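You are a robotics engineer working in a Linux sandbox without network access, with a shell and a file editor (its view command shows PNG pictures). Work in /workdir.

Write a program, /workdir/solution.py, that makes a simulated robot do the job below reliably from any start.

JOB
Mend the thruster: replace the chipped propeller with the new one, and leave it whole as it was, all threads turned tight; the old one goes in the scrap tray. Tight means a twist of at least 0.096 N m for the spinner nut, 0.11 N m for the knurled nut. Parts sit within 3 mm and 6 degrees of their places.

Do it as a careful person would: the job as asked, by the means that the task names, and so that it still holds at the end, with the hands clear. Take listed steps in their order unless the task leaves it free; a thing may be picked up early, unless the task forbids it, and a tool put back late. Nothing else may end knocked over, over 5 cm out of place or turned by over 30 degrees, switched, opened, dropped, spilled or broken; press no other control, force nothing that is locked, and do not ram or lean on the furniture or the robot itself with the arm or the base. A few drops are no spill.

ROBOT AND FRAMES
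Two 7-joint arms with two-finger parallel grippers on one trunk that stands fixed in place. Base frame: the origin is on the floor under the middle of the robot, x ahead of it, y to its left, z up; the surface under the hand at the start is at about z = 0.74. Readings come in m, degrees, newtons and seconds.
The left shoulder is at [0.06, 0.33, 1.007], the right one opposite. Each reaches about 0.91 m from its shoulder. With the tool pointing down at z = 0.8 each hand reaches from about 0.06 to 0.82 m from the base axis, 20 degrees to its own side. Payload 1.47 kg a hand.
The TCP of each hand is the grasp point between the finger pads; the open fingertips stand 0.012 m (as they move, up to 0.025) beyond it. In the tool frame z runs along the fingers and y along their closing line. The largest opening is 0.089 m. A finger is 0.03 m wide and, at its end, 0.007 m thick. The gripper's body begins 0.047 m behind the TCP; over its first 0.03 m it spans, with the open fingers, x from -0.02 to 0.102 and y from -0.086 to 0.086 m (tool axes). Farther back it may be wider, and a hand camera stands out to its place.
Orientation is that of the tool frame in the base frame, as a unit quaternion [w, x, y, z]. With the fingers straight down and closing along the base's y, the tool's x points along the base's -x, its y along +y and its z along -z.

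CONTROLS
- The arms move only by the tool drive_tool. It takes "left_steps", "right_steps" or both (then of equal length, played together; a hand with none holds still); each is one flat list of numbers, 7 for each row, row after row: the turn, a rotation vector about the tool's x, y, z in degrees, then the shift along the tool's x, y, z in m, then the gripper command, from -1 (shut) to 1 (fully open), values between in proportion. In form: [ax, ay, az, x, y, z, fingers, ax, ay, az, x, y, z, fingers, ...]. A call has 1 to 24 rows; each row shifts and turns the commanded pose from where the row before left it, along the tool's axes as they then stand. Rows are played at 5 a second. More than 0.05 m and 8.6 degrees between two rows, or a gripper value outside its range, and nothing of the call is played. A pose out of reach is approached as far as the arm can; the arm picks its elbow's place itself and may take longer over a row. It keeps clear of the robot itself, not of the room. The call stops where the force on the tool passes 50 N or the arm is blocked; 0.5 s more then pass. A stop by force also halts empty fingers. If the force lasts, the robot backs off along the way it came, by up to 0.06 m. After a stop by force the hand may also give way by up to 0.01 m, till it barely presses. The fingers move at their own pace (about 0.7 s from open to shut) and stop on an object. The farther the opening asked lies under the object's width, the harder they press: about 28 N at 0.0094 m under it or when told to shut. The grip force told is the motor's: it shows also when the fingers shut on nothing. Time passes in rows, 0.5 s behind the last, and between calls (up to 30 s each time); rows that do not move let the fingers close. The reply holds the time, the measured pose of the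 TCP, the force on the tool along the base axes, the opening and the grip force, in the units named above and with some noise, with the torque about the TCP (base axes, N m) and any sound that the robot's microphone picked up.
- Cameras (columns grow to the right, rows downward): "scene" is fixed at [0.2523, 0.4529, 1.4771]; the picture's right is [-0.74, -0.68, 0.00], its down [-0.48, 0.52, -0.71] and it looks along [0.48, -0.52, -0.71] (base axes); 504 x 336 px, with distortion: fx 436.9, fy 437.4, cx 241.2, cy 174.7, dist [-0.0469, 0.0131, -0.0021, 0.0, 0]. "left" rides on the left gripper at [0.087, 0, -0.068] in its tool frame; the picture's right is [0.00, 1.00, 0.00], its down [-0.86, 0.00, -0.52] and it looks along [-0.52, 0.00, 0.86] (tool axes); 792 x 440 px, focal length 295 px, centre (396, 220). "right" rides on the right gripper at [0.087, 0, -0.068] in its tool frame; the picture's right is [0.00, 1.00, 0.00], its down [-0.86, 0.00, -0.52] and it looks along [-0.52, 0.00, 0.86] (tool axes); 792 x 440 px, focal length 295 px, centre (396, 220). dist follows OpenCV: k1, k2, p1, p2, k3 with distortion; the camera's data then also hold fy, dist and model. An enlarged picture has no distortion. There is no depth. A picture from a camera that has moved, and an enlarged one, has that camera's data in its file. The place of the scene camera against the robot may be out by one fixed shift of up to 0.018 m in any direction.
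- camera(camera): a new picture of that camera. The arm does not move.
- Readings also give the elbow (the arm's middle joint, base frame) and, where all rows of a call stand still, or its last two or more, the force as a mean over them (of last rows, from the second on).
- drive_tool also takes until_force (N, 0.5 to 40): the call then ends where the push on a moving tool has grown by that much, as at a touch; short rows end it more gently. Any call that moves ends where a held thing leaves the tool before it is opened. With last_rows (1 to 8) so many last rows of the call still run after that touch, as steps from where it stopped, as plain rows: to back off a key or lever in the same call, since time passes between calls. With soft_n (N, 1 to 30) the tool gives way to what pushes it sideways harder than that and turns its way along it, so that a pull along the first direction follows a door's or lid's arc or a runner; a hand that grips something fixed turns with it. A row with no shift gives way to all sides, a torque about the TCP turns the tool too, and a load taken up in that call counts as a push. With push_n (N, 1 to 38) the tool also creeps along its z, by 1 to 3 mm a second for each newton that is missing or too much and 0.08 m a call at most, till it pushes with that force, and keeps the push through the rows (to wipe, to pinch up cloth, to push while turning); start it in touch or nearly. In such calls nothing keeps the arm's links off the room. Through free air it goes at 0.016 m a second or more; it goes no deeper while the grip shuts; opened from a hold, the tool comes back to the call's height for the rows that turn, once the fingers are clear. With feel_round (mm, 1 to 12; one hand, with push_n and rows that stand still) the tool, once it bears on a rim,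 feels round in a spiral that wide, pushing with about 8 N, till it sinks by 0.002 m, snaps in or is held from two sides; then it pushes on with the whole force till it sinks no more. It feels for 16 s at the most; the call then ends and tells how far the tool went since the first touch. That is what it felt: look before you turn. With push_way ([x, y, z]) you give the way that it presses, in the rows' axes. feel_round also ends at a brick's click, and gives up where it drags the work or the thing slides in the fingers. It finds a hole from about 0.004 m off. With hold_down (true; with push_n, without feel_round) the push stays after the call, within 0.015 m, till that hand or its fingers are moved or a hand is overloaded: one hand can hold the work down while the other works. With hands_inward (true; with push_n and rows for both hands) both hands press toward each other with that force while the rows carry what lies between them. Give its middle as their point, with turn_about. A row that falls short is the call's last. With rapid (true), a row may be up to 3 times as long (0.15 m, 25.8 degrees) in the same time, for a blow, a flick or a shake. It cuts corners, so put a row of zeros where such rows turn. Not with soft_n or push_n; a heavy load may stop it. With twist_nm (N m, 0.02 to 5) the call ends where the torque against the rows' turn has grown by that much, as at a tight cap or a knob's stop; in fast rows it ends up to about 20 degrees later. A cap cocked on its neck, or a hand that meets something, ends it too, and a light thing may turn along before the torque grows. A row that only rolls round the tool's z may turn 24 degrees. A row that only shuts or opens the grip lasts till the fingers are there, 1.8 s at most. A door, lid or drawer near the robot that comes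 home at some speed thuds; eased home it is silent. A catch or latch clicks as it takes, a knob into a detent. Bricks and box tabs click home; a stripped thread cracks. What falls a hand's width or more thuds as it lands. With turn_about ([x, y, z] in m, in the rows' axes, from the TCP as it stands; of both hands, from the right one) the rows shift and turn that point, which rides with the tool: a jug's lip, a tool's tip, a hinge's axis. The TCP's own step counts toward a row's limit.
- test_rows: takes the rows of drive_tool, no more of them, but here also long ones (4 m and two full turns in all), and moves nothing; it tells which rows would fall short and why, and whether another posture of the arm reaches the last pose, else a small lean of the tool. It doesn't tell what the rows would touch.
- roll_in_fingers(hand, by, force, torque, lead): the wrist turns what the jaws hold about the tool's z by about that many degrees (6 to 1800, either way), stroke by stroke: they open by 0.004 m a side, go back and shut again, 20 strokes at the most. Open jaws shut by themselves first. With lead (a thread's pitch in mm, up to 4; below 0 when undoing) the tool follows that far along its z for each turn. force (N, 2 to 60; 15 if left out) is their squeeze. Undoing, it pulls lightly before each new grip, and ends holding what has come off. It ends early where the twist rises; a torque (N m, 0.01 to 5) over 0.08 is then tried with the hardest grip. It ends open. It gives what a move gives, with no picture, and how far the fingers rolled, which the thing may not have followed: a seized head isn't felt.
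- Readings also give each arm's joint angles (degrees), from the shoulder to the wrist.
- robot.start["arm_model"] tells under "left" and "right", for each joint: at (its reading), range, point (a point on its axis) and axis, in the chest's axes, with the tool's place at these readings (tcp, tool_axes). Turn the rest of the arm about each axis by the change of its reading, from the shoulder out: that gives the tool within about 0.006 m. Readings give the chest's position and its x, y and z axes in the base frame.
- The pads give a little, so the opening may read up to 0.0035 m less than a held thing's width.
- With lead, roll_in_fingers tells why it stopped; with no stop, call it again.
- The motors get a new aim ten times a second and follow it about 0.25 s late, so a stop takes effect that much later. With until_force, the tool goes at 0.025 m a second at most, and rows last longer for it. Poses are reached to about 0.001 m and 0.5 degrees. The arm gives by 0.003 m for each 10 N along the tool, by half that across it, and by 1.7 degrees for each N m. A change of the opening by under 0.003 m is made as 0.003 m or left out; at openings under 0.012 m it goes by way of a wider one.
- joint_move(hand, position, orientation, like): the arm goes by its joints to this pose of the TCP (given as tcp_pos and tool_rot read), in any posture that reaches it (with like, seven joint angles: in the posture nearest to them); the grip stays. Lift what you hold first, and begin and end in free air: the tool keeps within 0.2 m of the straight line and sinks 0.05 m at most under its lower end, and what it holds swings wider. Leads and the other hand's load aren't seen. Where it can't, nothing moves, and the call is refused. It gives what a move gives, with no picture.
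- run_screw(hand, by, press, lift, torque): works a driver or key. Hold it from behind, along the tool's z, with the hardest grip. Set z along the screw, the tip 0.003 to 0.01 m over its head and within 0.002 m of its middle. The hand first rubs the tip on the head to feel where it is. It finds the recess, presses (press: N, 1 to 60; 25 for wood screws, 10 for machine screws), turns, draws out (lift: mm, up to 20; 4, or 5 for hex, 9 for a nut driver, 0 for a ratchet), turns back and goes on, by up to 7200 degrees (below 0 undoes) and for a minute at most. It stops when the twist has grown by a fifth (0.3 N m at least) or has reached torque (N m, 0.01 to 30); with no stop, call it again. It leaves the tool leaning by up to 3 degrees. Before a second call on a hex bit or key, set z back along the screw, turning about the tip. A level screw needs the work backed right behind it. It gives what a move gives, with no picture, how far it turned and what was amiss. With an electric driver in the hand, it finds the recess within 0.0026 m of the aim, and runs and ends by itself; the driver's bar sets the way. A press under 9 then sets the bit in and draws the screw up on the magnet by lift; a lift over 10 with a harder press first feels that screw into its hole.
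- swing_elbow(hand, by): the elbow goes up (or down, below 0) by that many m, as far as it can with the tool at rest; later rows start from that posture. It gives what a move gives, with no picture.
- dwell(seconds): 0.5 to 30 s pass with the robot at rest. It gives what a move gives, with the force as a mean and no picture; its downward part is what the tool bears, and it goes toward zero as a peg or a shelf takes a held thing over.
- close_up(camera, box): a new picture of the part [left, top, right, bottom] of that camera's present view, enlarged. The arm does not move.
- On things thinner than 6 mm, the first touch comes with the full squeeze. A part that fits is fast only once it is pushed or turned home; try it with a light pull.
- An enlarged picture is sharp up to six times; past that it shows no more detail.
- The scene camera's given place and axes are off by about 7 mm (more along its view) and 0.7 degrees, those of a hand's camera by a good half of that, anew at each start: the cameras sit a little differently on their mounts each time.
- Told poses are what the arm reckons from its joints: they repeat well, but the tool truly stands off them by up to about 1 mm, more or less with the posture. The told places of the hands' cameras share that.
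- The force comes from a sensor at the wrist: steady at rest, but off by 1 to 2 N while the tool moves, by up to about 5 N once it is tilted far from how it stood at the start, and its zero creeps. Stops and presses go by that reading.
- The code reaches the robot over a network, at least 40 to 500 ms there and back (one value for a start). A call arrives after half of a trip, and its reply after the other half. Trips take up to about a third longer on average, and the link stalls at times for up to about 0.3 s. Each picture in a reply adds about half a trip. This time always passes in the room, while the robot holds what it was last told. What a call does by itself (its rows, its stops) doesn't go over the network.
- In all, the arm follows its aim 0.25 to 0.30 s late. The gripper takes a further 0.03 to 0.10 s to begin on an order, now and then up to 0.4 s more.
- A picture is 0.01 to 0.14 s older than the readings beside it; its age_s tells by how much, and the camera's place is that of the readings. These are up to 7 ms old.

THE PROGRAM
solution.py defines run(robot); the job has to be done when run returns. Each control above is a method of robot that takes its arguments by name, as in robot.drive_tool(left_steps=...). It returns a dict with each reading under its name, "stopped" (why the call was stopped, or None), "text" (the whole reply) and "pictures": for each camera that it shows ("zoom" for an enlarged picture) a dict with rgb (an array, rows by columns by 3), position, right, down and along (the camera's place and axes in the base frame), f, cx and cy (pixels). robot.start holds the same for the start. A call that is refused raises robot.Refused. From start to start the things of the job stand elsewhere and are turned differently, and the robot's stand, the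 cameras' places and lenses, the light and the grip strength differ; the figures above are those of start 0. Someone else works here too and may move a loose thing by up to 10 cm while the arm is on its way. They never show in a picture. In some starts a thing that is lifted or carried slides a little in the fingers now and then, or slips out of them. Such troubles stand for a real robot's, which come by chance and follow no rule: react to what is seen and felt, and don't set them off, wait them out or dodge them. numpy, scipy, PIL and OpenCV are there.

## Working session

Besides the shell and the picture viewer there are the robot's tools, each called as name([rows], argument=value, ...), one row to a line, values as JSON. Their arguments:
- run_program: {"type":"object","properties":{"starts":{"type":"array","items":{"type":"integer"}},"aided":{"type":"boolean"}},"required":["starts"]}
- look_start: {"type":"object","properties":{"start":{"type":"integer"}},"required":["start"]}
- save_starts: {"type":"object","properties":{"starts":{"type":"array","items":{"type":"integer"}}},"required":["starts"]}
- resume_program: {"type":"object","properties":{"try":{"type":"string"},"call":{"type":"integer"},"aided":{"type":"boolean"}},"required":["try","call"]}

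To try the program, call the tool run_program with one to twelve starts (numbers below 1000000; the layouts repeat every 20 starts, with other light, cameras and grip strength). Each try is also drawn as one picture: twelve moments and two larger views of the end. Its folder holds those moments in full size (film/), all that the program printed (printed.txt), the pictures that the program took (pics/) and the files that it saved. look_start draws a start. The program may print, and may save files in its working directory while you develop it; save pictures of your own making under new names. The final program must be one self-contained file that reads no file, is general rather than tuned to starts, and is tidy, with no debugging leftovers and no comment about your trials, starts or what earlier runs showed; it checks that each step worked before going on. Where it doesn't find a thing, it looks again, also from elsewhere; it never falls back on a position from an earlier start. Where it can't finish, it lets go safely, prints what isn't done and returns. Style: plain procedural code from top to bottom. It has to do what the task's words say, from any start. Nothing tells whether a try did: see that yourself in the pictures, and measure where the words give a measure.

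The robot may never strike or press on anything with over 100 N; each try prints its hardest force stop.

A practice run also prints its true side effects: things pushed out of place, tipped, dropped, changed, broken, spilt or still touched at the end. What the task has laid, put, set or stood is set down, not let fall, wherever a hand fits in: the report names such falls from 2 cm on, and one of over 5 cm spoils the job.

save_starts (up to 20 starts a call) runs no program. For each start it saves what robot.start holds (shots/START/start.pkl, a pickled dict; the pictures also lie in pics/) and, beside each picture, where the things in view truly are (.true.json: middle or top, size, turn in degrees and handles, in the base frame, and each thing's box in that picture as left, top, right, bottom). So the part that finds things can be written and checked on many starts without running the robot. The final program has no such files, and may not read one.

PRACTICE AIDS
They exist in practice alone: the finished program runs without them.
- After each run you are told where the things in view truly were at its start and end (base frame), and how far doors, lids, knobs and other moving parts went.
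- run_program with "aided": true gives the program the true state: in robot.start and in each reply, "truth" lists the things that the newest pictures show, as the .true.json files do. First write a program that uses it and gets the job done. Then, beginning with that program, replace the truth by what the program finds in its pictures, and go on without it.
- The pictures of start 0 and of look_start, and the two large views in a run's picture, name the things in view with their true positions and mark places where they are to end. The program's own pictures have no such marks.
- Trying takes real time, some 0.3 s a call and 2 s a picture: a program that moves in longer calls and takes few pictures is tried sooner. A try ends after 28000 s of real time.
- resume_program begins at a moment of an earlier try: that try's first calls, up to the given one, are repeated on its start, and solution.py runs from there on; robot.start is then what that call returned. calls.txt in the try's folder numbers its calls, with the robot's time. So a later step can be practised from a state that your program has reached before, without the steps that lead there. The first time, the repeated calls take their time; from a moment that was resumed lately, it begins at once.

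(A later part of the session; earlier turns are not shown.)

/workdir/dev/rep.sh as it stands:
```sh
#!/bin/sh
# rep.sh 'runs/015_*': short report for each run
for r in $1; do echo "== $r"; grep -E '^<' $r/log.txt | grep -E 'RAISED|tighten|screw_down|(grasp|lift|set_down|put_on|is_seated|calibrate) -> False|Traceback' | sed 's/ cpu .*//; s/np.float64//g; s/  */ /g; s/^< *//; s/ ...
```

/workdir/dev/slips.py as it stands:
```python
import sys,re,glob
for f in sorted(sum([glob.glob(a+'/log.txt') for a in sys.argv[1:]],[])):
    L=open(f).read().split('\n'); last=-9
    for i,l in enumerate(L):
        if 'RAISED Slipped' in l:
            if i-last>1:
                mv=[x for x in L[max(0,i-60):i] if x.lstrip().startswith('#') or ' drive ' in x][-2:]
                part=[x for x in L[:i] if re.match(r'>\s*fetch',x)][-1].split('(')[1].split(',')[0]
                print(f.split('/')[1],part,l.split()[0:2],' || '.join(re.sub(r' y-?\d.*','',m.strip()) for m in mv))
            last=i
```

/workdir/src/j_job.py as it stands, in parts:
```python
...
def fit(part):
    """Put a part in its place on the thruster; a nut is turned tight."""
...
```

run_program(starts=[57,58,59,60,61,62,63,64,65,66,67,68])

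```text
start 57: the program ran to its end; ended at 1484 s after 927 calls; force stops 0; side effects: none; picture: runs/017_start57/film.png
truly, at the start (base frame, m): new propeller middle [0.572, -0.042, 0.753], turned 69.0 degrees; propeller nozzle middle [0.485, -0.12, 0.808], turned -90.0 degrees; spinner nut middle [0.485, -0.12, 0.834], turned -90.0 degrees; knurled nut middle [0.485, -0.074, 0.836], turned -90.0 degrees; knurled nut middle [0.485, -0.166, 0.836], turned -90.0 degrees; chipped propeller middle [0.485, -0.12, 0.809], turned -90.0 degrees; scrap top [0.444, -0.243, 0.744], turned -98.0 degrees; blue plug middle [0.481, 0.241, 0.746], turned -179.0 degrees; green plug middle [0.361, 0.231, 0.746], turned -179.0 degrees; shaft oiler middle [0.305, -0.462, 0.781], turned -97.0 degrees; scrap tray middle [0.444, -0.243, 0.755], turned -98.0 degrees; grease pot middle [0.373, -0.462, 0.763], turned -83.0 degrees; cell tester middle [0.441, -0.462, 0.772], turned -76.0 degrees; leaflet middle [0.758, -0.054, 0.873], turned -85.0 degrees; receiver battery middle [0.509, -0.462, 0.768], turned -104.0 degrees; red plug middle [0.419, 0.388, 0.747], turned -1.0 degrees
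truly, at the end (base frame, m): new propeller middle [0.485, -0.12, 0.809], turned 92.0 degrees; propeller nozzle middle [0.485, -0.12, 0.808], turned -90.0 degrees; spinner nut middle [0.485, -0.12, 0.834], turned -151.0 degrees; knurled nut middle [0.485, -0.074, 0.836], turned 29.0 degrees; knurled nut middle [0.485, -0.166, 0.836], turned 10.0 degrees; chipped propeller middle [0.443, -0.243, 0.757], turned -40.0 degrees; scrap top [0.444, -0.243, 0.744], turned -98.0 degrees; shaft oiler middle [0.305, -0.462, 0.781], turned -97.0 degrees; grease pot middle [0.373, -0.462, 0.763], turned -83.0 degrees; cell tester middle [0.441, -0.462, 0.772], turned -76.0 degrees; red plug middle [0.419, 0.388, 0.747], turned -1.0 degrees; yellow plug middle [0.301, 0.298, 0.747], turned -179.0 degrees; receiver battery middle [0.509, -0.462, 0.768], turned -104.0 degrees; green plug middle [0.361, 0.231, 0.746], turned -179.0 degrees; scrap tray middle [0.444, -0.243, 0.755], turned -98.0 degrees; blue plug middle [0.481, 0.241, 0.746], turned -179.0 degrees
The thruster is mended.

start 58: the program ran to its end; ended at 1357 s after 814 calls; force stops 0; side effects: none; picture: runs/017_start58/film.png
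truly, at the start (base frame, m): new propeller middle [0.603, -0.126, 0.753], turned 81.0 degrees; propeller nozzle middle [0.485, -0.07, 0.808], turned -90.0 degrees; spinner nut middle [0.485, -0.07, 0.834], turned -90.0 degrees; knurled nut middle [0.485, -0.024, 0.836], turned -90.0 degrees; knurled nut middle [0.485, -0.116, 0.836], turned -90.0 degrees; chipped propeller middle [0.485, -0.07, 0.809], turned -90.0 degrees; scrap top [0.47, -0.2, 0.744], turned 9.0 degrees; blue plug middle [0.481, 0.291, 0.746], turned -179.0 degrees; green plug middle [0.361, 0.281, 0.746], turned -179.0 degrees; scrap tray middle [0.47, -0.2, 0.755], turned 9.0 degrees; shaft oiler middle [0.305, -0.412, 0.781], turned -97.0 degrees; grease pot middle [0.373, -0.412, 0.763], turned -83.0 degrees; cell tester middle [0.441, -0.412, 0.772], turned -76.0 degrees; leaflet middle [0.786, -0.051, 0.873], turned -88.0 degrees; yellow plug middle [0.301, 0.348, 0.747], turned -179.0 degrees; receiver battery middle [0.509, -0.412, 0.768], turned -104.0 degrees
truly, at the end (base frame, m): new propeller middle [0.485, -0.07, 0.809], turned 92.0 degrees; propeller nozzle middle [0.486, -0.07, 0.808], turned -90.0 degrees; spinner nut middle [0.485, -0.07, 0.834], turned -7.0 degrees; knurled nut middle [0.485, -0.024, 0.836], turned 30.0 degrees; knurled nut middle [0.485, -0.116, 0.836], turned 10.0 degrees; chipped propeller middle [0.47, -0.198, 0.757], turned 146.0 degrees; scrap top [0.47, -0.2, 0.744], turned 9.0 degrees; shaft oiler middle [0.305, -0.412, 0.781], turned -97.0 degrees; grease pot middle [0.373, -0.412, 0.763], turned -83.0 degrees; cell tester middle [0.441, -0.412, 0.772], turned -76.0 degrees; yellow plug middle [0.301, 0.348, 0.747], turned -179.0 degrees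; red plug middle [0.419, 0.438, 0.747], turned -1.0 degrees; green plug middle [0.361, 0.281, 0.746], turned -179.0 degrees; receiver battery middle [0.509, -0.412, 0.768], turned -104.0 degrees; blue plug middle [0.481, 0.291, 0.746], turned -179.0 degrees; pond caddy middle [0.395, -0.612, 0.755], turned -90.0 degrees
The thruster is mended.

start 59: the program ran to its end; ended at 1585 s after 912 calls; force stops 0; side effects: none; picture: runs/017_start59/film.png
truly, at the start (base frame, m): new propeller middle [0.707, 0.196, 0.753], turned -74.0 degrees; propeller nozzle middle [0.585, -0.02, 0.808], turned -90.0 degrees; spinner nut middle [0.585, -0.02, 0.834], turned -90.0 degrees; knurled nut middle [0.585, 0.026, 0.836], turned -90.0 degrees; knurled nut middle [0.585, -0.066, 0.836], turned -90.0 degrees; chipped propeller middle [0.585, -0.02, 0.809], turned -90.0 degrees; scrap top [0.605, -0.19, 0.744], turned -90.0 degrees; shaft oiler middle [0.405, -0.362, 0.781], turned -97.0 degrees; grease pot middle [0.473, -0.362, 0.763], turned -83.0 degrees; green plug middle [0.461, 0.331, 0.746], turned -179.0 degrees; cell tester middle [0.541, -0.362, 0.772], turned -76.0 degrees; scrap tray middle [0.605, -0.19, 0.755], turned -90.0 degrees; yellow plug middle [0.401, 0.398, 0.747], turned -179.0 degrees; receiver battery middle [0.609, -0.362, 0.768], turned -104.0 degrees; blue plug middle [0.581, 0.341, 0.746], turned -179.0 degrees; spares case middle [0.677, -0.362, 0.763], turned -90.0 degrees
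truly, at the end (base frame, m): new propeller middle [0.585, -0.02, 0.809], turned -89.0 degrees; propeller nozzle middle [0.586, -0.02, 0.808], turned -90.0 degrees; spinner nut middle [0.585, -0.02, 0.834], turned 56.0 degrees; knurled nut middle [0.585, 0.026, 0.836], turned 32.0 degrees; knurled nut middle [0.585, -0.066, 0.836], turned 27.0 degrees; chipped propeller middle [0.606, -0.188, 0.757], turned -139.0 degrees; scrap top [0.605, -0.19, 0.744], turned -90.0 degrees; shaft oiler middle [0.405, -0.362, 0.781], turned -97.0 degrees; yellow plug middle [0.401, 0.398, 0.747], turned -179.0 degrees; grease pot middle [0.473, -0.362, 0.763], turned -83.0 degrees; green plug middle [0.461, 0.331, 0.746], turned -179.0 degrees; red plug middle [0.519, 0.488, 0.747], turned -1.0 degrees; pond caddy middle [0.495, -0.562, 0.755], turned -90.0 degrees; blue plug middle [0.581, 0.341, 0.746], turned -179.0 degrees; receiver battery middle [0.609, -0.362, 0.768], turned -104.0 degrees; spares case middle [0.677, -0.362, 0.763], turned -90.0 degrees
The thruster is mended.

start 60: the program ran to its end; ended at 1431 s after 813 calls; force stops 0; side effects: none; picture: runs/017_start60/film.png
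truly, at the start (base frame, m): new propeller middle [0.664, 0.131, 0.753], turned -85.0 degrees; propeller nozzle middle [0.535, 0.03, 0.808], turned -90.0 degrees; spinner nut middle [0.535, 0.03, 0.834], turned -90.0 degrees; knurled nut middle [0.535, 0.076, 0.836], turned -90.0 degrees; knurled nut middle [0.535, -0.016, 0.836], turned -90.0 degrees; chipped propeller middle [0.535, 0.03, 0.809], turned -90.0 degrees; scrap top [0.547, -0.093, 0.744], turned -176.0 degrees; green plug middle [0.411, 0.381, 0.746], turned -179.0 degrees; shaft oiler middle [0.355, -0.312, 0.781], turned -97.0 degrees; blue plug middle [0.531, 0.391, 0.746], turned -179.0 degrees; grease pot middle [0.423, -0.313, 0.763], turned -83.0 degrees; scrap tray middle [0.547, -0.093, 0.755], turned -176.0 degrees; cell tester middle [0.491, -0.313, 0.772], turned -76.0 degrees; yellow plug middle [0.351, 0.448, 0.747], turned -179.0 degrees; receiver battery middle [0.559, -0.313, 0.768], turned -104.0 degrees
truly, at the end (base frame, m): new propeller middle [0.535, 0.03, 0.809], turned -88.0 degrees; propeller nozzle middle [0.536, 0.029, 0.808], turned -90.0 degrees; spinner nut middle [0.535, 0.03, 0.834], turned 12.0 degrees; knurled nut middle [0.535, 0.076, 0.836], turned 10.0 degrees; knurled nut middle [0.535, -0.016, 0.836], turned 13.0 degrees; chipped propeller middle [0.548, -0.093, 0.757], turned 169.0 degrees; scrap top [0.547, -0.093, 0.744], turned -176.0 degrees; shaft oiler middle [0.355, -0.312, 0.781], turned -97.0 degrees; yellow plug middle [0.351, 0.448, 0.747], turned -179.0 degrees; grease pot middle [0.423, -0.313, 0.763], turned -83.0 degrees; green plug middle [0.411, 0.381, 0.746], turned -179.0 degrees; cell tester middle [0.491, -0.313, 0.772], turned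 -76.0 degrees; pond caddy middle [0.445, -0.512, 0.755], turned -90.0 degrees; red plug middle [0.469, 0.538, 0.747], turned -1.0 degrees; blue plug middle [0.531, 0.391, 0.746], turned -179.0 degrees; receiver battery middle [0.559, -0.313, 0.768], turned -104.0 degrees
The thruster is mended.

start 61: the program ran to its end; ended at 1630 s after 806 calls; force stops 0; side effects: none; picture: runs/017_start61/film.png
truly, at the start (base frame, m): new propeller middle [0.479, -0.014, 0.753], turned 108.0 degrees; propeller nozzle middle [0.535, -0.12, 0.808], turned -90.0 degrees; spinner nut middle [0.535, -0.12, 0.834], turned -90.0 degrees; knurled nut middle [0.535, -0.074, 0.836], turned -90.0 degrees; knurled nut middle [0.535, -0.166, 0.836], turned -90.0 degrees; chipped propeller middle [0.535, -0.12, 0.809], turned -90.0 degrees; scrap top [0.555, -0.29, 0.744], turned -90.0 degrees; cell tester middle [0.491, -0.463, 0.772], turned -76.0 degrees; grease pot middle [0.423, -0.463, 0.763], turned -83.0 degrees; shaft oiler middle [0.355, -0.462, 0.781], turned -97.0 degrees; receiver battery middle [0.559, -0.463, 0.768], turned -104.0 degrees; scrap tray middle [0.555, -0.29, 0.755], turned -90.0 degrees; spares case middle [0.627, -0.462, 0.763], turned -90.0 degrees; green plug middle [0.411, 0.231, 0.746], turned -179.0 degrees; blue plug middle [0.531, 0.241, 0.746], turned -179.0 degrees; yellow plug middle [0.351, 0.298, 0.747], turned -179.0 degrees
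truly, at the end (base frame, m): new propeller middle [0.535, -0.12, 0.809], turned 90.0 degrees; propeller nozzle middle [0.536, -0.12, 0.808], turned -90.0 degrees; spinner nut middle [0.535, -0.12, 0.834], turned 105.0 degrees; knurled nut middle [0.535, -0.074, 0.836], turned 20.0 degrees; knurled nut middle [0.535, -0.166, 0.836], turned 12.0 degrees; chipped propeller middle [0.553, -0.291, 0.757], turned -154.0 degrees; scrap top [0.555, -0.29, 0.744], turned -90.0 degrees; shaft oiler middle [0.355, -0.462, 0.781], turned -97.0 degrees; grease pot middle [0.423, -0.463, 0.763], turned -83.0 degrees; yellow plug middle [0.351, 0.298, 0.747], turned -179.0 degrees; cell tester middle [0.491, -0.463, 0.772], turned -76.0 degrees; red plug middle [0.469, 0.388, 0.747], turned -1.0 degrees; green plug middle [0.411, 0.231, 0.746], turned -179.0 degrees; receiver battery middle [0.559, -0.463, 0.768], turned -104.0 degrees; scrap tray middle [0.555, -0.29, 0.755], turned -90.0 degrees; blue plug middle [0.531, 0.241, 0.746], turned -179.0 degrees
The thruster is mended.

start 62: the program ran to its end; ended at 1278 s after 808 calls; force stops 0; side effects: none; picture: runs/017_start62/film.png
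truly, at the start (base frame, m): new propeller middle [0.392, 0.172, 0.753], turned 45.0 degrees; propeller nozzle middle [0.485, -0.07, 0.808], turned -90.0 degrees; spinner nut middle [0.485, -0.07, 0.834], turned -90.0 degrees; knurled nut middle [0.485, -0.024, 0.836], turned -90.0 degrees; knurled nut middle [0.485, -0.116, 0.836], turned -90.0 degrees; chipped propeller middle [0.485, -0.07, 0.809], turned -90.0 degrees; scrap top [0.482, -0.203, 0.744], turned 14.0 degrees; blue plug middle [0.481, 0.291, 0.746], turned -179.0 degrees; green plug middle [0.361, 0.281, 0.746], turned -179.0 degrees; cell tester middle [0.441, -0.412, 0.772], turned -76.0 degrees; grease pot middle [0.373, -0.412, 0.763], turned -83.0 degrees; scrap tray middle [0.482, -0.203, 0.755], turned 14.0 degrees; shaft oiler middle [0.305, -0.412, 0.781], turned -97.0 degrees; yellow plug middle [0.301, 0.348, 0.747], turned -179.0 degrees; receiver battery middle [0.509, -0.412, 0.768], turned -104.0 degrees; red plug middle [0.419, 0.438, 0.747], turned -1.0 degrees
truly, at the end (base frame, m): new propeller middle [0.485, -0.07, 0.809], turned 1.0 degrees; propeller nozzle middle [0.486, -0.07, 0.808], turned -90.0 degrees; spinner nut middle [0.485, -0.07, 0.834], turned 53.0 degrees; knurled nut middle [0.485, -0.024, 0.836], turned 31.0 degrees; knurled nut middle [0.485, -0.116, 0.836], turned 7.0 degrees; chipped propeller middle [0.481, -0.202, 0.757], turned -127.0 degrees; scrap top [0.482, -0.203, 0.744], turned 14.0 degrees; shaft oiler middle [0.305, -0.412, 0.781], turned -97.0 degrees; grease pot middle [0.373, -0.412, 0.763], turned -83.0 degrees; cell tester middle [0.441, -0.412, 0.772], turned -76.0 degrees; yellow plug middle [0.301, 0.348, 0.747], turned -179.0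 degrees; red plug middle [0.419, 0.438, 0.747], turned -1.0 degrees; green plug middle [0.361, 0.281, 0.746], turned -179.0 degrees; receiver battery middle [0.509, -0.412, 0.768], turned -104.0 degrees; blue plug middle [0.481, 0.291, 0.746], turned -179.0 degrees; pond caddy middle [0.395, -0.612, 0.755], turned -90.0 degrees
The thruster is mended.

start 63: the program ran to its end; ended at 1321 s after 791 calls; force stops 0; side effects: none; picture: runs/017_start63/film.png
truly, at the start (base frame, m): new propeller middle [0.582, 0.063, 0.753], turned -25.0 degrees; propeller nozzle middle [0.485, -0.02, 0.808], turned -90.0 degrees; spinner nut middle [0.485, -0.02, 0.834], turned -90.0 degrees; knurled nut middle [0.485, 0.026, 0.836], turned -90.0 degrees; knurled nut middle [0.485, -0.066, 0.836], turned -90.0 degrees; chipped propeller middle [0.485, -0.02, 0.809], turned -90.0 degrees; scrap top [0.476, -0.142, 0.744], turned -6.0 degrees; scrap tray middle [0.476, -0.142, 0.755], turned -6.0 degrees; cell tester middle [0.441, -0.362, 0.772], turned -76.0 degrees; grease pot middle [0.373, -0.362, 0.763], turned -83.0 degrees; receiver battery middle [0.509, -0.362, 0.768], turned -104.0 degrees; shaft oiler middle [0.305, -0.362, 0.781], turned -97.0 degrees; blue plug middle [0.481, 0.341, 0.746], turned -179.0 degrees; green plug middle [0.361, 0.331, 0.746], turned -179.0 degrees; spares case middle [0.577, -0.362, 0.763], turned -90.0 degrees; yellow plug middle [0.301, 0.398, 0.747], turned -179.0 degrees
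truly, at the end (base frame, m): new propeller middle [0.485, -0.019, 0.809], turned 1.0 degrees; propeller nozzle middle [0.485, -0.019, 0.808], turned -90.0 degrees; spinner nut middle [0.485, -0.02, 0.834], turned -37.0 degrees; knurled nut middle [0.485, 0.026, 0.836], turned 21.0 degrees; knurled nut middle [0.485, -0.066, 0.836], turned -29.0 degrees; chipped propeller middle [0.476, -0.138, 0.757], turned 153.0 degrees; scrap top [0.476, -0.142, 0.744], turned -6.0 degrees; shaft oiler middle [0.305, -0.362, 0.781], turned -97.0 degrees; grease pot middle [0.373, -0.362, 0.763], turned -83.0 degrees; cell tester middle [0.441, -0.362, 0.772], turned -76.0 degrees; yellow plug middle [0.301, 0.398, 0.747], turned -179.0 degrees; green plug middle [0.361, 0.331, 0.746], turned -179.0 degrees; red plug middle [0.419, 0.488, 0.747], turned -1.0 degrees; receiver battery middle [0.509, -0.362, 0.768], turned -104.0 degrees; blue plug middle [0.481, 0.341, 0.746], turned -179.0 degrees; pond caddy middle [0.395, -0.562, 0.755], turned -90.0 degrees
The thruster is mended.

start 64: the program ran to its end; ended at 1385 s after 780 calls; force stops 0; side effects: none; picture: runs/017_start64/film.png
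truly, at the start (base frame, m): new propeller middle [0.412, 0.028, 0.753], turned 11.0 degrees; propeller nozzle middle [0.485, 0.08, 0.808], turned -90.0 degrees; spinner nut middle [0.485, 0.08, 0.834], turned -90.0 degrees; knurled nut middle [0.485, 0.126, 0.836], turned -90.0 degrees; knurled nut middle [0.485, 0.034, 0.836], turned -90.0 degrees; chipped propeller middle [0.485, 0.08, 0.809], turned -90.0 degrees; scrap top [0.505, -0.09, 0.744], turned -90.0 degrees; cell tester middle [0.441, -0.262, 0.772], turned -76.0 degrees; receiver battery middle [0.509, -0.262, 0.768], turned -104.0 degrees; grease pot middle [0.373, -0.262, 0.763], turned -83.0 degrees; scrap tray middle [0.505, -0.09, 0.755], turned -90.0 degrees; shaft oiler middle [0.305, -0.262, 0.781], turned -97.0 degrees; spares case middle [0.577, -0.262, 0.763], turned -90.0 degrees; pond caddy middle [0.395, -0.462, 0.755], turned -90.0 degrees
truly, at the end (base frame, m): new propeller middle [0.485, 0.08, 0.809], turned 92.0 degrees; propeller nozzle middle [0.486, 0.08, 0.808], turned -90.0 degrees; spinner nut middle [0.485, 0.08, 0.834], turned 67.0 degrees; knurled nut middle [0.485, 0.126, 0.836], turned 12.0 degrees; knurled nut middle [0.485, 0.034, 0.836], turned 3.0 degrees; chipped propeller middle [0.504, -0.09, 0.757], turned -126.0 degrees; scrap top [0.505, -0.09, 0.744], turned -90.0 degrees; green plug middle [0.361, 0.431, 0.746], turned -179.0 degrees; shaft oiler middle [0.305, -0.262, 0.781], turned -97.0 degrees; pond caddy middle [0.395, -0.462, 0.755], turned -90.0 degrees; yellow plug middle [0.301, 0.498, 0.747], turned -179.0 degrees; grease pot middle [0.373, -0.262, 0.763], turned -83.0 degrees; cell tester middle [0.441, -0.262, 0.772], turned -76.0 degrees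; blue plug middle [0.481, 0.441, 0.746], turned -179.0 degrees; receiver battery middle [0.509, -0.262, 0.768], turned -104.0 degrees; red plug middle [0.419, 0.588, 0.747], turned -1.0 degrees
The thruster is mended.

start 65: the program ran to its end; ended at 1366 s after 786 calls; force stops 0; side effects: none; picture: runs/017_start65/film.png
truly, at the start (base frame, m): new propeller middle [0.376, 0.115, 0.753], turned -86.0 degrees; propeller nozzle middle [0.535, 0.03, 0.808], turned -90.0 degrees; spinner nut middle [0.535, 0.03, 0.834], turned -90.0 degrees; knurled nut middle [0.535, 0.076, 0.836], turned -90.0 degrees; knurled nut middle [0.535, -0.016, 0.836], turned -90.0 degrees; chipped propeller middle [0.535, 0.03, 0.809], turned -90.0 degrees; scrap top [0.501, -0.11, 0.744], turned -154.0 degrees; scrap tray middle [0.501, -0.11, 0.755], turned -154.0 degrees; cell tester middle [0.491, -0.312, 0.772], turned -76.0 degrees; grease pot middle [0.423, -0.312, 0.763], turned -83.0 degrees; shaft oiler middle [0.355, -0.312, 0.781], turned -97.0 degrees; receiver battery middle [0.559, -0.312, 0.768], turned -104.0 degrees; spares case middle [0.627, -0.312, 0.763], turned -90.0 degrees; green plug middle [0.411, 0.381, 0.746], turned -179.0 degrees; yellow plug middle [0.351, 0.448, 0.747], turned -179.0 degrees
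truly, at the end (base frame, m): new propeller middle [0.535, 0.03, 0.809], turned -89.0 degrees; propeller nozzle middle [0.536, 0.031, 0.808], turned -90.0 degrees; spinner nut middle [0.535, 0.03, 0.834], turned 48.0 degrees; knurled nut middle [0.535, 0.076, 0.836], turned 13.0 degrees; knurled nut middle [0.535, -0.016, 0.836], turned 22.0 degrees; chipped propeller middle [0.502, -0.11, 0.757], turned -146.0 degrees; scrap top [0.501, -0.11, 0.744], turned -154.0 degrees; shaft oiler middle [0.355, -0.312, 0.781], turned -97.0 degrees; yellow plug middle [0.351, 0.448, 0.747], turned -179.0 degrees; grease pot middle [0.423, -0.312, 0.763], turned -83.0 degrees; green plug middle [0.411, 0.381, 0.746], turned -179.0 degrees; cell tester middle [0.491, -0.312, 0.772], turned -76.0 degrees; pond caddy middle [0.445, -0.512, 0.755], turned -90.0 degrees; red plug middle [0.469, 0.538, 0.747], turned -1.0 degrees; blue plug middle [0.531, 0.391, 0.746], turned -179.0 degrees; spares case middle [0.627, -0.312, 0.763], turned -90.0 degrees
The thruster is mended.

start 66: the program ran to its end; ended at 1251 s after 747 calls; force stops 0; side effects: none; picture: runs/017_start66/film.png
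truly, at the start (base frame, m): new propeller middle [0.381, 0.131, 0.753], turned -29.0 degrees; propeller nozzle middle [0.485, 0.08, 0.808], turned -90.0 degrees; spinner nut middle [0.485, 0.08, 0.834], turned -90.0 degrees; knurled nut middle [0.485, 0.126, 0.836], turned -90.0 degrees; knurled nut middle [0.485, 0.034, 0.836], turned -90.0 degrees; chipped propeller middle [0.485, 0.08, 0.809], turned -90.0 degrees; scrap top [0.505, -0.09, 0.744], turned -90.0 degrees; shaft oiler middle [0.305, -0.262, 0.781], turned -97.0 degrees; cell tester middle [0.441, -0.262, 0.772], turned -76.0 degrees; grease pot middle [0.373, -0.262, 0.763], turned -83.0 degrees; receiver battery middle [0.509, -0.262, 0.768], turned -104.0 degrees; scrap tray middle [0.505, -0.09, 0.755], turned -90.0 degrees; spares case middle [0.577, -0.262, 0.763], turned -90.0 degrees; leaflet middle [0.689, 0.095, 0.873], turned -85.0 degrees
truly, at the end (base frame, m): new propeller middle [0.485, 0.08, 0.809], turned 1.0 degrees; propeller nozzle middle [0.485, 0.08, 0.808], turned -90.0 degrees; spinner nut middle [0.485, 0.08, 0.834], turned 36.0 degrees; knurled nut middle [0.485, 0.126, 0.836], turned 11.0 degrees; knurled nut middle [0.485, 0.034, 0.836], turned 6.0 degrees; chipped propeller middle [0.506, -0.089, 0.757], turned -126.0 degrees; scrap top [0.505, -0.09, 0.744], turned -90.0 degrees; green plug middle [0.361, 0.431, 0.746], turned -179.0 degrees; shaft oiler middle [0.305, -0.262, 0.781], turned -97.0 degrees; pond caddy middle [0.395, -0.462, 0.755], turned -90.0 degrees; yellow plug middle [0.301, 0.498, 0.747], turned -179.0 degrees; grease pot middle [0.373, -0.262, 0.763], turned -83.0 degrees; cell tester middle [0.441, -0.262, 0.772], turned -76.0 degrees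; blue plug middle [0.481, 0.441, 0.746], turned -179.0 degrees; receiver battery middle [0.509, -0.262, 0.768], turned -104.0 degrees; red plug middle [0.419, 0.588, 0.747], turned -1.0 degrees
The thruster is mended.

start 67: the program ran to its end; ended at 1409 s after 857 calls; force stops 0; side effects: none; picture: runs/017_start67/film.png
truly, at the start (base frame, m): new propeller middle [0.653, 0.247, 0.753], turned -1.0 degrees; propeller nozzle middle [0.535, 0.03, 0.808], turned -90.0 degrees; spinner nut middle [0.535, 0.03, 0.834], turned -90.0 degrees; knurled nut middle [0.535, 0.076, 0.836], turned -90.0 degrees; knurled nut middle [0.535, -0.016, 0.836], turned -90.0 degrees; chipped propeller middle [0.535, 0.03, 0.809], turned -90.0 degrees; scrap top [0.513, -0.102, 0.744], turned 154.0 degrees; scrap tray middle [0.513, -0.102, 0.755], turned 154.0 degrees; cell tester middle [0.491, -0.312, 0.772], turned -76.0 degrees; grease pot middle [0.423, -0.312, 0.763], turned -83.0 degrees; shaft oiler middle [0.355, -0.312, 0.781], turned -97.0 degrees; receiver battery middle [0.559, -0.312, 0.768], turned -104.0 degrees; spares case middle [0.627, -0.312, 0.763], turned -90.0 degrees; green plug middle [0.411, 0.381, 0.746], turned -179.0 degrees; yellow plug middle [0.351, 0.448, 0.747], turned -179.0 degrees
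truly, at the end (base frame, m): new propeller middle [0.535, 0.03, 0.809], turned 1.0 degrees; propeller nozzle middle [0.536, 0.031, 0.808], turned -90.0 degrees; spinner nut middle [0.535, 0.03, 0.834], turned 64.0 degrees; knurled nut middle [0.535, 0.076, 0.836], turned 11.0 degrees; knurled nut middle [0.535, -0.016, 0.836], turned 16.0 degrees; chipped propeller middle [0.513, -0.104, 0.757], turned -131.0 degrees; scrap top [0.513, -0.102, 0.744], turned 154.0 degrees; shaft oiler middle [0.355, -0.312, 0.781], turned -97.0 degrees; yellow plug middle [0.351, 0.448, 0.747], turned -179.0 degrees; grease pot middle [0.423, -0.312, 0.763], turned -83.0 degrees; green plug middle [0.411, 0.381, 0.746], turned -179.0 degrees; cell tester middle [0.491, -0.312, 0.772], turned -76.0 degrees; pond caddy middle [0.445, -0.512, 0.755], turned -90.0 degrees; red plug middle [0.469, 0.538, 0.747], turned -1.0 degrees; blue plug middle [0.531, 0.391, 0.746], turned -179.0 degrees; receiver battery middle [0.559, -0.312, 0.768], turned -104.0 degrees
The thruster is mended.

start 68: the program ran to its end; ended at 1568 s after 886 calls; force stops 0; side effects: none; picture: runs/017_start68/film.png
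truly, at the start (base frame, m): new propeller middle [0.451, 0.102, 0.753], turned -149.0 degrees; propeller nozzle middle [0.535, 0.03, 0.808], turned -90.0 degrees; spinner nut middle [0.535, 0.03, 0.834], turned -90.0 degrees; knurled nut middle [0.535, 0.076, 0.836], turned -90.0 degrees; knurled nut middle [0.535, -0.016, 0.836], turned -90.0 degrees; chipped propeller middle [0.535, 0.03, 0.809], turned -90.0 degrees; scrap top [0.555, -0.14, 0.744], turned -90.0 degrees; shaft oiler middle [0.355, -0.312, 0.781], turned -97.0 degrees; grease pot middle [0.423, -0.312, 0.763], turned -83.0 degrees; cell tester middle [0.491, -0.312, 0.772], turned -76.0 degrees; receiver battery middle [0.559, -0.312, 0.768], turned -104.0 degrees; scrap tray middle [0.555, -0.14, 0.755], turned -90.0 degrees; spares case middle [0.627, -0.312, 0.763], turned -90.0 degrees; pond caddy middle [0.445, -0.512, 0.755], turned -90.0 degrees; green plug middle [0.411, 0.381, 0.746], turned -179.0 degrees
truly, at the end (base frame, m): new propeller middle [0.535, 0.031, 0.809], turned 90.0 degrees; propeller nozzle middle [0.536, 0.029, 0.808], turned -90.0 degrees; spinner nut middle [0.535, 0.03, 0.834], turned -105.0 degrees; knurled nut middle [0.535, 0.076, 0.836], turned 7.0 degrees; knurled nut middle [0.535, -0.016, 0.836], turned 73.0 degrees; chipped propeller middle [0.554, -0.137, 0.757], turned -136.0 degrees; scrap top [0.556, -0.14, 0.744], turned -91.0 degrees; shaft oiler middle [0.355, -0.312, 0.781], turned -97.0 degrees; yellow plug middle [0.351, 0.448, 0.747], turned -179.0 degrees; grease pot middle [0.423, -0.312, 0.763], turned -83.0 degrees; green plug middle [0.411, 0.381, 0.746], turned -179.0 degrees; cell tester middle [0.491, -0.312, 0.772], turned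 -76.0 degrees; pond caddy middle [0.445, -0.512, 0.755], turned -90.0 degrees; red plug middle [0.469, 0.538, 0.747], turned -1.0 degrees; blue plug middle [0.531, 0.391, 0.746], turned -179.0 degrees; receiver battery middle [0.559, -0.312, 0.768], turned -104.0 degrees
The thruster is mended.
```

```bash
cd /workdir && cp solution.py /tmp/sol_017.py; cat > dev/forces.py <<'EOF'
import re,glob,sys,numpy as np
for f in sorted(sum([glob.glob(a+'/log.txt') for a in sys.argv[1:]],[])):
    L=open(f).read().split('\n'); cur=None; out=[]; q3=0; el=0
    for l in L:
        m=re.match(r'> *(unscrew|screw_down)',l)
        if m: cur=[m[1],0]
        m=re.search(r'drive (\w) .* F \[(.*?)\] .* q \[(.*?)\]',l)
        if m: q3=max(q3,abs(int(m[3].split()[2])))
        if m and cur:
            F=np.array(m[2].split(','),float); cur[1]=max(cur[1],np.hypot(*F[:2])); h=m[1]
        if re.match(r'< *(unscrew|screw_down)',l): out.append('%s%s%.0f'%(cur[0][0],h,cur[1])); cur=None
    print(f[5:-8],' '.join(out),'q3',q3,'looks',sum('< ' in l and 'look_in_hand ->' in l for l in L),'lost',sum('look_in_hand -> False' in l for l in L), 'noinsp',sum('inspect -> False' in l for l in L))
EOF
dev/rep.sh 'runs/017_*' | sed 's/sd True turned//g; s/, 0//g'; python3 dev/slips.py 'runs/017*' | cut -c1-150; python3 dev/forces.py 'runs/017*'
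```

```text
== runs/017_start57
put_on RAISED Slipped();T0.21; [0, 2180];T0.21; [2188, 2180];grasp -> False;T0.2; [2188, 2183, 2180];
== runs/017_start58
T0.27; [0, 2192];T0.22; [2203, 2192];T0.2; [2203, 2189, 2192];
== runs/017_start59
set_down RAISED Slipped();park RAISED Slipped();put_on RAISED Slipped();T0.2; [0, 2180];T0.23; [2189, 2180];T0.2; [2189, 2191, 2180];
== runs/017_start60
T0.23; [0, 2195];T0.23; [2177, 2195];T0.26; [2177, 2206, 2195];
== runs/017_start61
T0.24; [0, 2160];T0.2; [2195, 2160];T0.21; [2195, 2189, 2160];
== runs/017_start62
T0.25; [0, 2181];T0.2; [2208, 2181];T0.23; [2208, 2193, 2181];
== runs/017_start63
T0.2; [0, 2316];T0.23; [2196, 2316];T0.21; [2196, 2180, 2316];
== runs/017_start64
T0.28; [0, 2182];T0.24; [2195, 2182];T0.21; [2195, 2201, 2182];
== runs/017_start65
T0.23; [0, 2169];T0.22; [2182, 2169];T0.23; [2182, 2191, 2169];
== runs/017_start66
T0.27; [0, 2174];T0.2; [2187, 2174];T0.2; [2187, 2189, 2174];
== runs/017_start67
T0.26; [0, 2197];T0.2; [2176, 2197];T0.21; [2176, 2190, 2197];
== runs/017_start68
set_down RAISED Slipped();park RAISED Slipped();put_on RAISED Slipped();grasp -> False;T0.2; [0, 2180];T0.26; [2187, 2180];T0.2; [2187, 2190, 2180];
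017_start57 spinner nut ['<', 'put_on'] #434  689.7 drive r n2 [385.3  68.5 809.9] || #435  691.5 drive r n9 [448.6 -51.2 883.8]
017_start59 nozzle ['<', 'set_down'] #361  603.7 drive r n7 [433.5 -16.  802.2] || #362  605.1 drive r n3 [431.7 -20.5 821.8]
017_start59 new propeller ['<', 'put_on'] #499  849.8 drive l n1 [707.4 196.2 822.4] || #500  851.8 drive l n10 [640.5  78.4 868.6]
017_start68 knurled nut ['<', 'set_down'] #181  284.9 drive r n6 [535.  -15.2 889.3] || #182  287.8 drive r n6 [436.6 -96.3 814.5]
017_start68 spinner nut ['<', 'put_on'] #438  761.9 drive r n1 [ 444.8 -144.3  810.4] || #439  763.4 drive r n9 [480.2 -75.4 860.7]
017_start57 ur5 ur4 ur3 sr3 sr2 sr4 q3 51 looks 13 lost 0 noinsp 3
017_start58 ur4 ur3 ur3 sr4 sr4 sr3 q3 38 looks 13 lost 0 noinsp 0
017_start59 ur3 ul4 ur4 sr3 sr3 sr7 q3 39 looks 11 lost 0 noinsp 2
017_start60 ur3 ul3 ul3 sr4 sl4 sl4 q3 41 looks 10 lost 0 noinsp 0
017_start61 ur3 ur3 ur3 sr4 sr4 sr4 q3 48 looks 13 lost 0 noinsp 0
017_start62 ur6 ur3 ur3 sr3 sr4 sr4 q3 39 looks 11 lost 0 noinsp 0
017_start63 ur4 ul4 ur3 sl3 sr3 sl3 q3 41 looks 11 lost 0 noinsp 0
017_start64 ul3 ul3 ul5 sl3 sl3 sl4 q3 33 looks 14 lost 0 noinsp 0
017_start65 ur4 ul3 ul4 sl3 sl4 sl4 q3 37 looks 10 lost 0 noinsp 0
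017_start66 ul4 ul3 ul4 sl4 sl4 sl4 q3 33 looks 11 lost 0 noinsp 0
017_start67 ur3 ul4 ul4 sl4 sl3 sl3 q3 37 looks 10 lost 0 noinsp 1
017_start68 ur3 ul4 ul3 sr3 sr4 sl5 q3 38 looks 12 lost 0 noinsp 1
```

```bash
cd /workdir && echo 57; python3 dev/tr.py runs/017_start57 t660-900 20; python3 dev/tr.py runs/017_start57 t1180-1400 8; echo 59; python3 dev/tr.py runs/017_start59 t590-660 20; python3 dev/tr.py runs/017_start59 t830-1000 12; echo 68; python3 dev/tr.py runs/017_start68 t280-340 20;  python3 dev/tr.py runs/017_start68 t740-1000 20; python3 dev/tr.py runs/017_start68 t1100-1330 20
```

```text
57
SEEN 0.65 386 69 753 t2
   g 386 69 768 wr45 l0 w20.0 c0.00 grasp True #431 put_on RAISED Slipped() #435
(2 x no) SEEN 0.71 468 -29 750 t90
   g 467 -22 766 wr63 l0 w20.0 c0.01 grasp True #485
   g 380 72 767 wr104 l0 w19.2 c0.01 set_down True #494
SEEN 0.69 386 69 750 t91
   g 391 66 770 wr104 l40 w20.0 c0.00 grasp True #511
   g 393 84 770 wr15 l-30 w19.2 c0.00 set_down True #521
SEEN 0.73 388 72 753 t3
   g 388 72 768 wr-15 l0 w20.0 c0.01 grasp True #537 put_on True height 89.0 #546
screw_down True turned [2188, 0, 0, 2180, 0, 0] #746
SEEN 0.78 485 -166 837 t0
is_seated True #754
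SEEN 0.81 371 -54 751 t0
   g 371 -54 770 wr15 l0 w22.0 c0.00 grasp False #778
(1 x no) SEEN 0.82 417 16 750 t0
   g 417 16 769 wr0 l0 w22.0 c0.00 grasp True #812 put_on True height 91.5 #835
59
grasp True #355
   g 433 -19 780 wr0 l-0 w58.1 c0.00 set_down RAISED Slipped() #362
SEEN 0.78 448 -35 758 t0
grasp True #497
put_on RAISED Slipped() #500
(1 x no) SEEN 0.68 660 114 754 t1
   g 660 114 781 wr0 l0 w14.8 c0.00 grasp True #534 put_on True height 56.2 #543
SEEN 0.65 586 -19 810 t0
is_seated True #555
SEEN 0.72 502 -203 752 t0
   g 502 -203 767 wr0 l0 w20.0 c0.01 grasp True #573 put_on True height 89.2 #582
68
   g 436 -96 769 wr-45 l-0 w20.3 c0.00 set_down RAISED Slipped() #182
SEEN 0.79 454 -82 751 t0
grasp True #436
put_on RAISED Slipped() #439
(1 x no) SEEN 0.66 494 -104 750 t90
   g 498 -104 770 wr-31 l-30 w20.0 c1.54 grasp False #482
SEEN 0.65 494 -104 751 t90
   g 487 -104 767 wr-32 l0 w20.0 c1.50 grasp True #498
   g 440 -129 769 wr-92 l50 w19.2 c0.03 set_down True #507
SEEN 0.72 443 -136 752 t0
   g 443 -136 767 wr75 l0 w20.0 c0.00 grasp True #523 put_on True height 88.8 #533
grasp True #622
put_on True height 50.0 #632
SEEN 0.70 536 30 809 t0
is_seated True #641
SEEN 0.79 454 -81 751 t1
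   g 454 -81 770 wr-45 l0 w22.0 c0.00 grasp True #663 put_on True height 90.7 #680 screw_down True turned [2187, 0, 0, 2180, 0, 0] #740
SEEN 0.79 535 -16 837 t1
is_seated True #750
```

View /workdir/runs/017_start68/film.png

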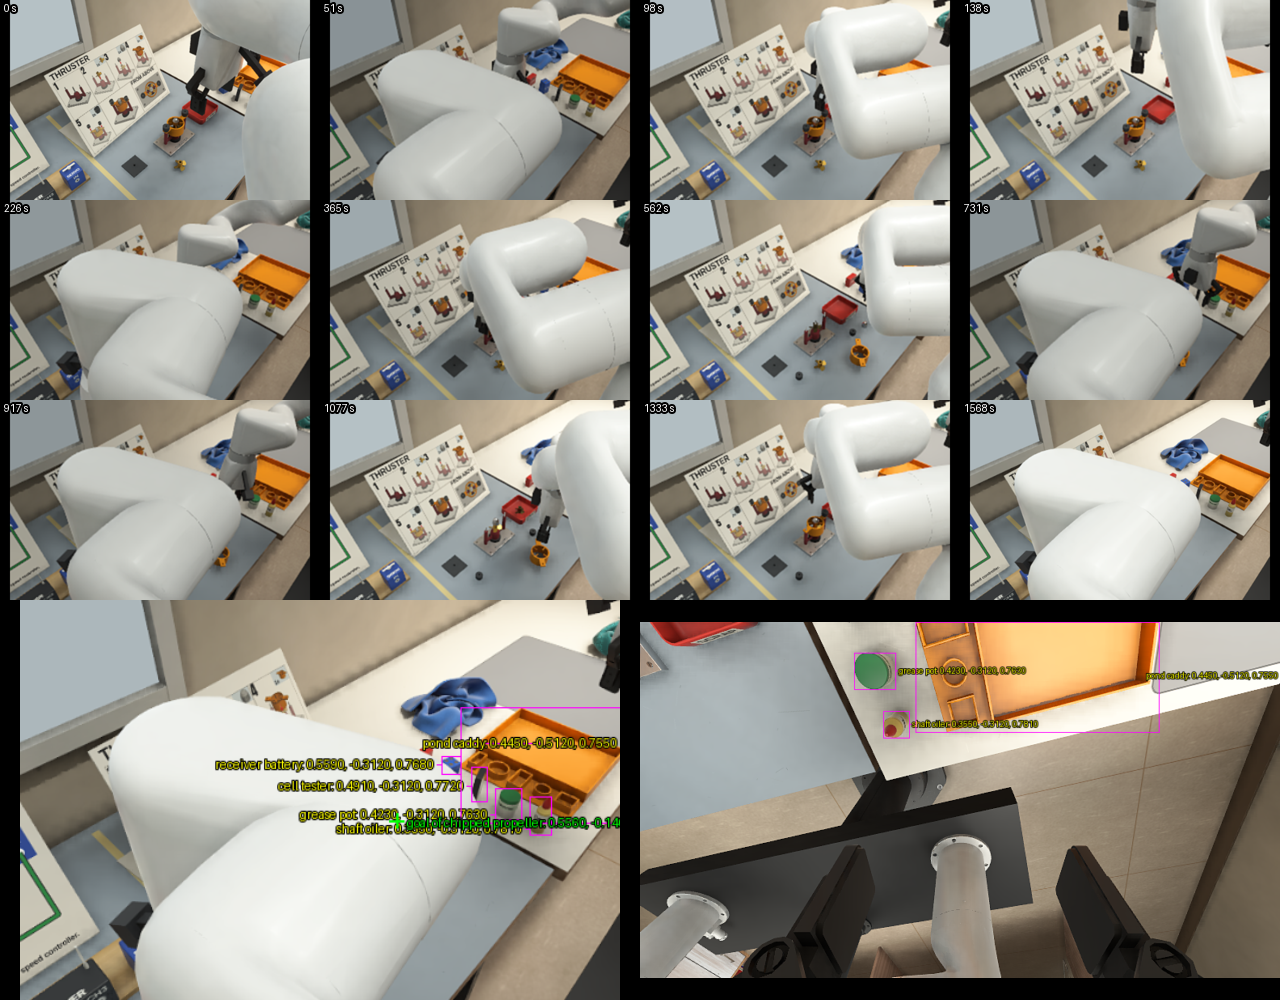

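```bash
cd /workdir && python3 - <<'EOF'
import re,glob
for f in sorted(glob.glob('runs/01[567]_*/log.txt')):
    L=open(f).read().split('\n'); on=False; out=[]; take=False
    for l in L:
        if l.startswith('>fit(new'): on=True
        if l.startswith('<fit') and on: break
        if not on: continue
        if re.match(r'> *examine\(new',l): take=True
        m=re.match(r'< *(examine|look_in_hand) .*tilt (\S+) yaw (\S+)',l)
        if m and (m[1]!='examine' or take): out.append('%s t%s y%+.0f'%(m[1][0],m[2],float(m[3])%90-45)); take=False
    print(f[5:16],' | '.join(out))
EOF
```

```text
015_start41 e t0.5 y+16 | l t3.4 y+0 | e t0.7 y-2
015_start42 e t0.5 y+43 | l t0.9 y+1 | e t0.0 y+0
015_start43 e t0.8 y-26 | l t0.6 y+0 | l t2.2 y+1 | e t0.5 y+1
015_start44 e t0.2 y+9 | l t0.9 y+1 | e t0.6 y+1
016_start45 e t0.2 y+2 | l t0.8 y+0 | e t0.4 y-0
016_start46 e t0.4 y-30 | l t0.9 y+2 | e t0.0 y+0
016_start47 e t0.8 y-3 | l t0.7 y+0 | e t0.5 y+0
016_start48 e t0.6 y+29 | l t2.4 y-2 | e t0.9 y+0
016_start49 e t1.1 y-34 | l t1.9 y+1 | e t0.4 y-1
016_start50 e t0.5 y+18 | l t3.1 y+0 | e t0.1 y-0
016_start51 e t14.0 y-20 | l t12.6 y+1 | e t0.6 y+1
016_start52 e t0.3 y+14 | l t0.6 y-0 | e t0.6 y+7
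016_start53 e t0.4 y+15 | l t3.3 y-4 | e t0.6 y-2
016_start54 e t0.4 y-31 | l t0.8 y+8 | l t0.4 y-1 | l t0.9 y+0 | e t0.3 y-0
016_start55 e t0.3 y+37 | l t0.5 y-0 | e t0.5 y-2
016_start56 e t0.5 y-2 | l t3.2 y+2 | e t0.8 y+5
017_start57 e t0.4 y-23 | l t0.5 y-1 | e t0.8 y-0
017_start58 e t0.1 y-11 | l t0.3 y+8 | e t0.4 y-0
017_start59 e t0.6 y+15 | e t0.6 y+5 | l t0.1 y-2 | e t0.5 y-1
017_start60 e t0.4 y+4 | l t0.3 y+0 | e t0.5 y+0
017_start61 e t0.5 y+16 | l t2.9 y-0 | e t0.2 y-2
017_start62 e t0.0 y+43 | l t0.3 y+1 | e t0.7 y-0
017_start63 e t0.2 y-26 | l t4.5 y+1 | e t0.4 y-0
017_start64 e t0.3 y+8 | l t0.9 y+0 | e t0.5 y+0
017_start65 e t0.4 y+2 | l t0.5 y+0 | e t0.6 y-0
017_start66 e t0.2 y-30 | l t0.8 y+3 | e t0.3 y-1
017_start67 e t0.2 y-3 | l t3.0 y+1 | e t0.4 y-0
017_start68 e t0.1 y+29 | l t3.4 y+0 | e t0.8 y-1
```

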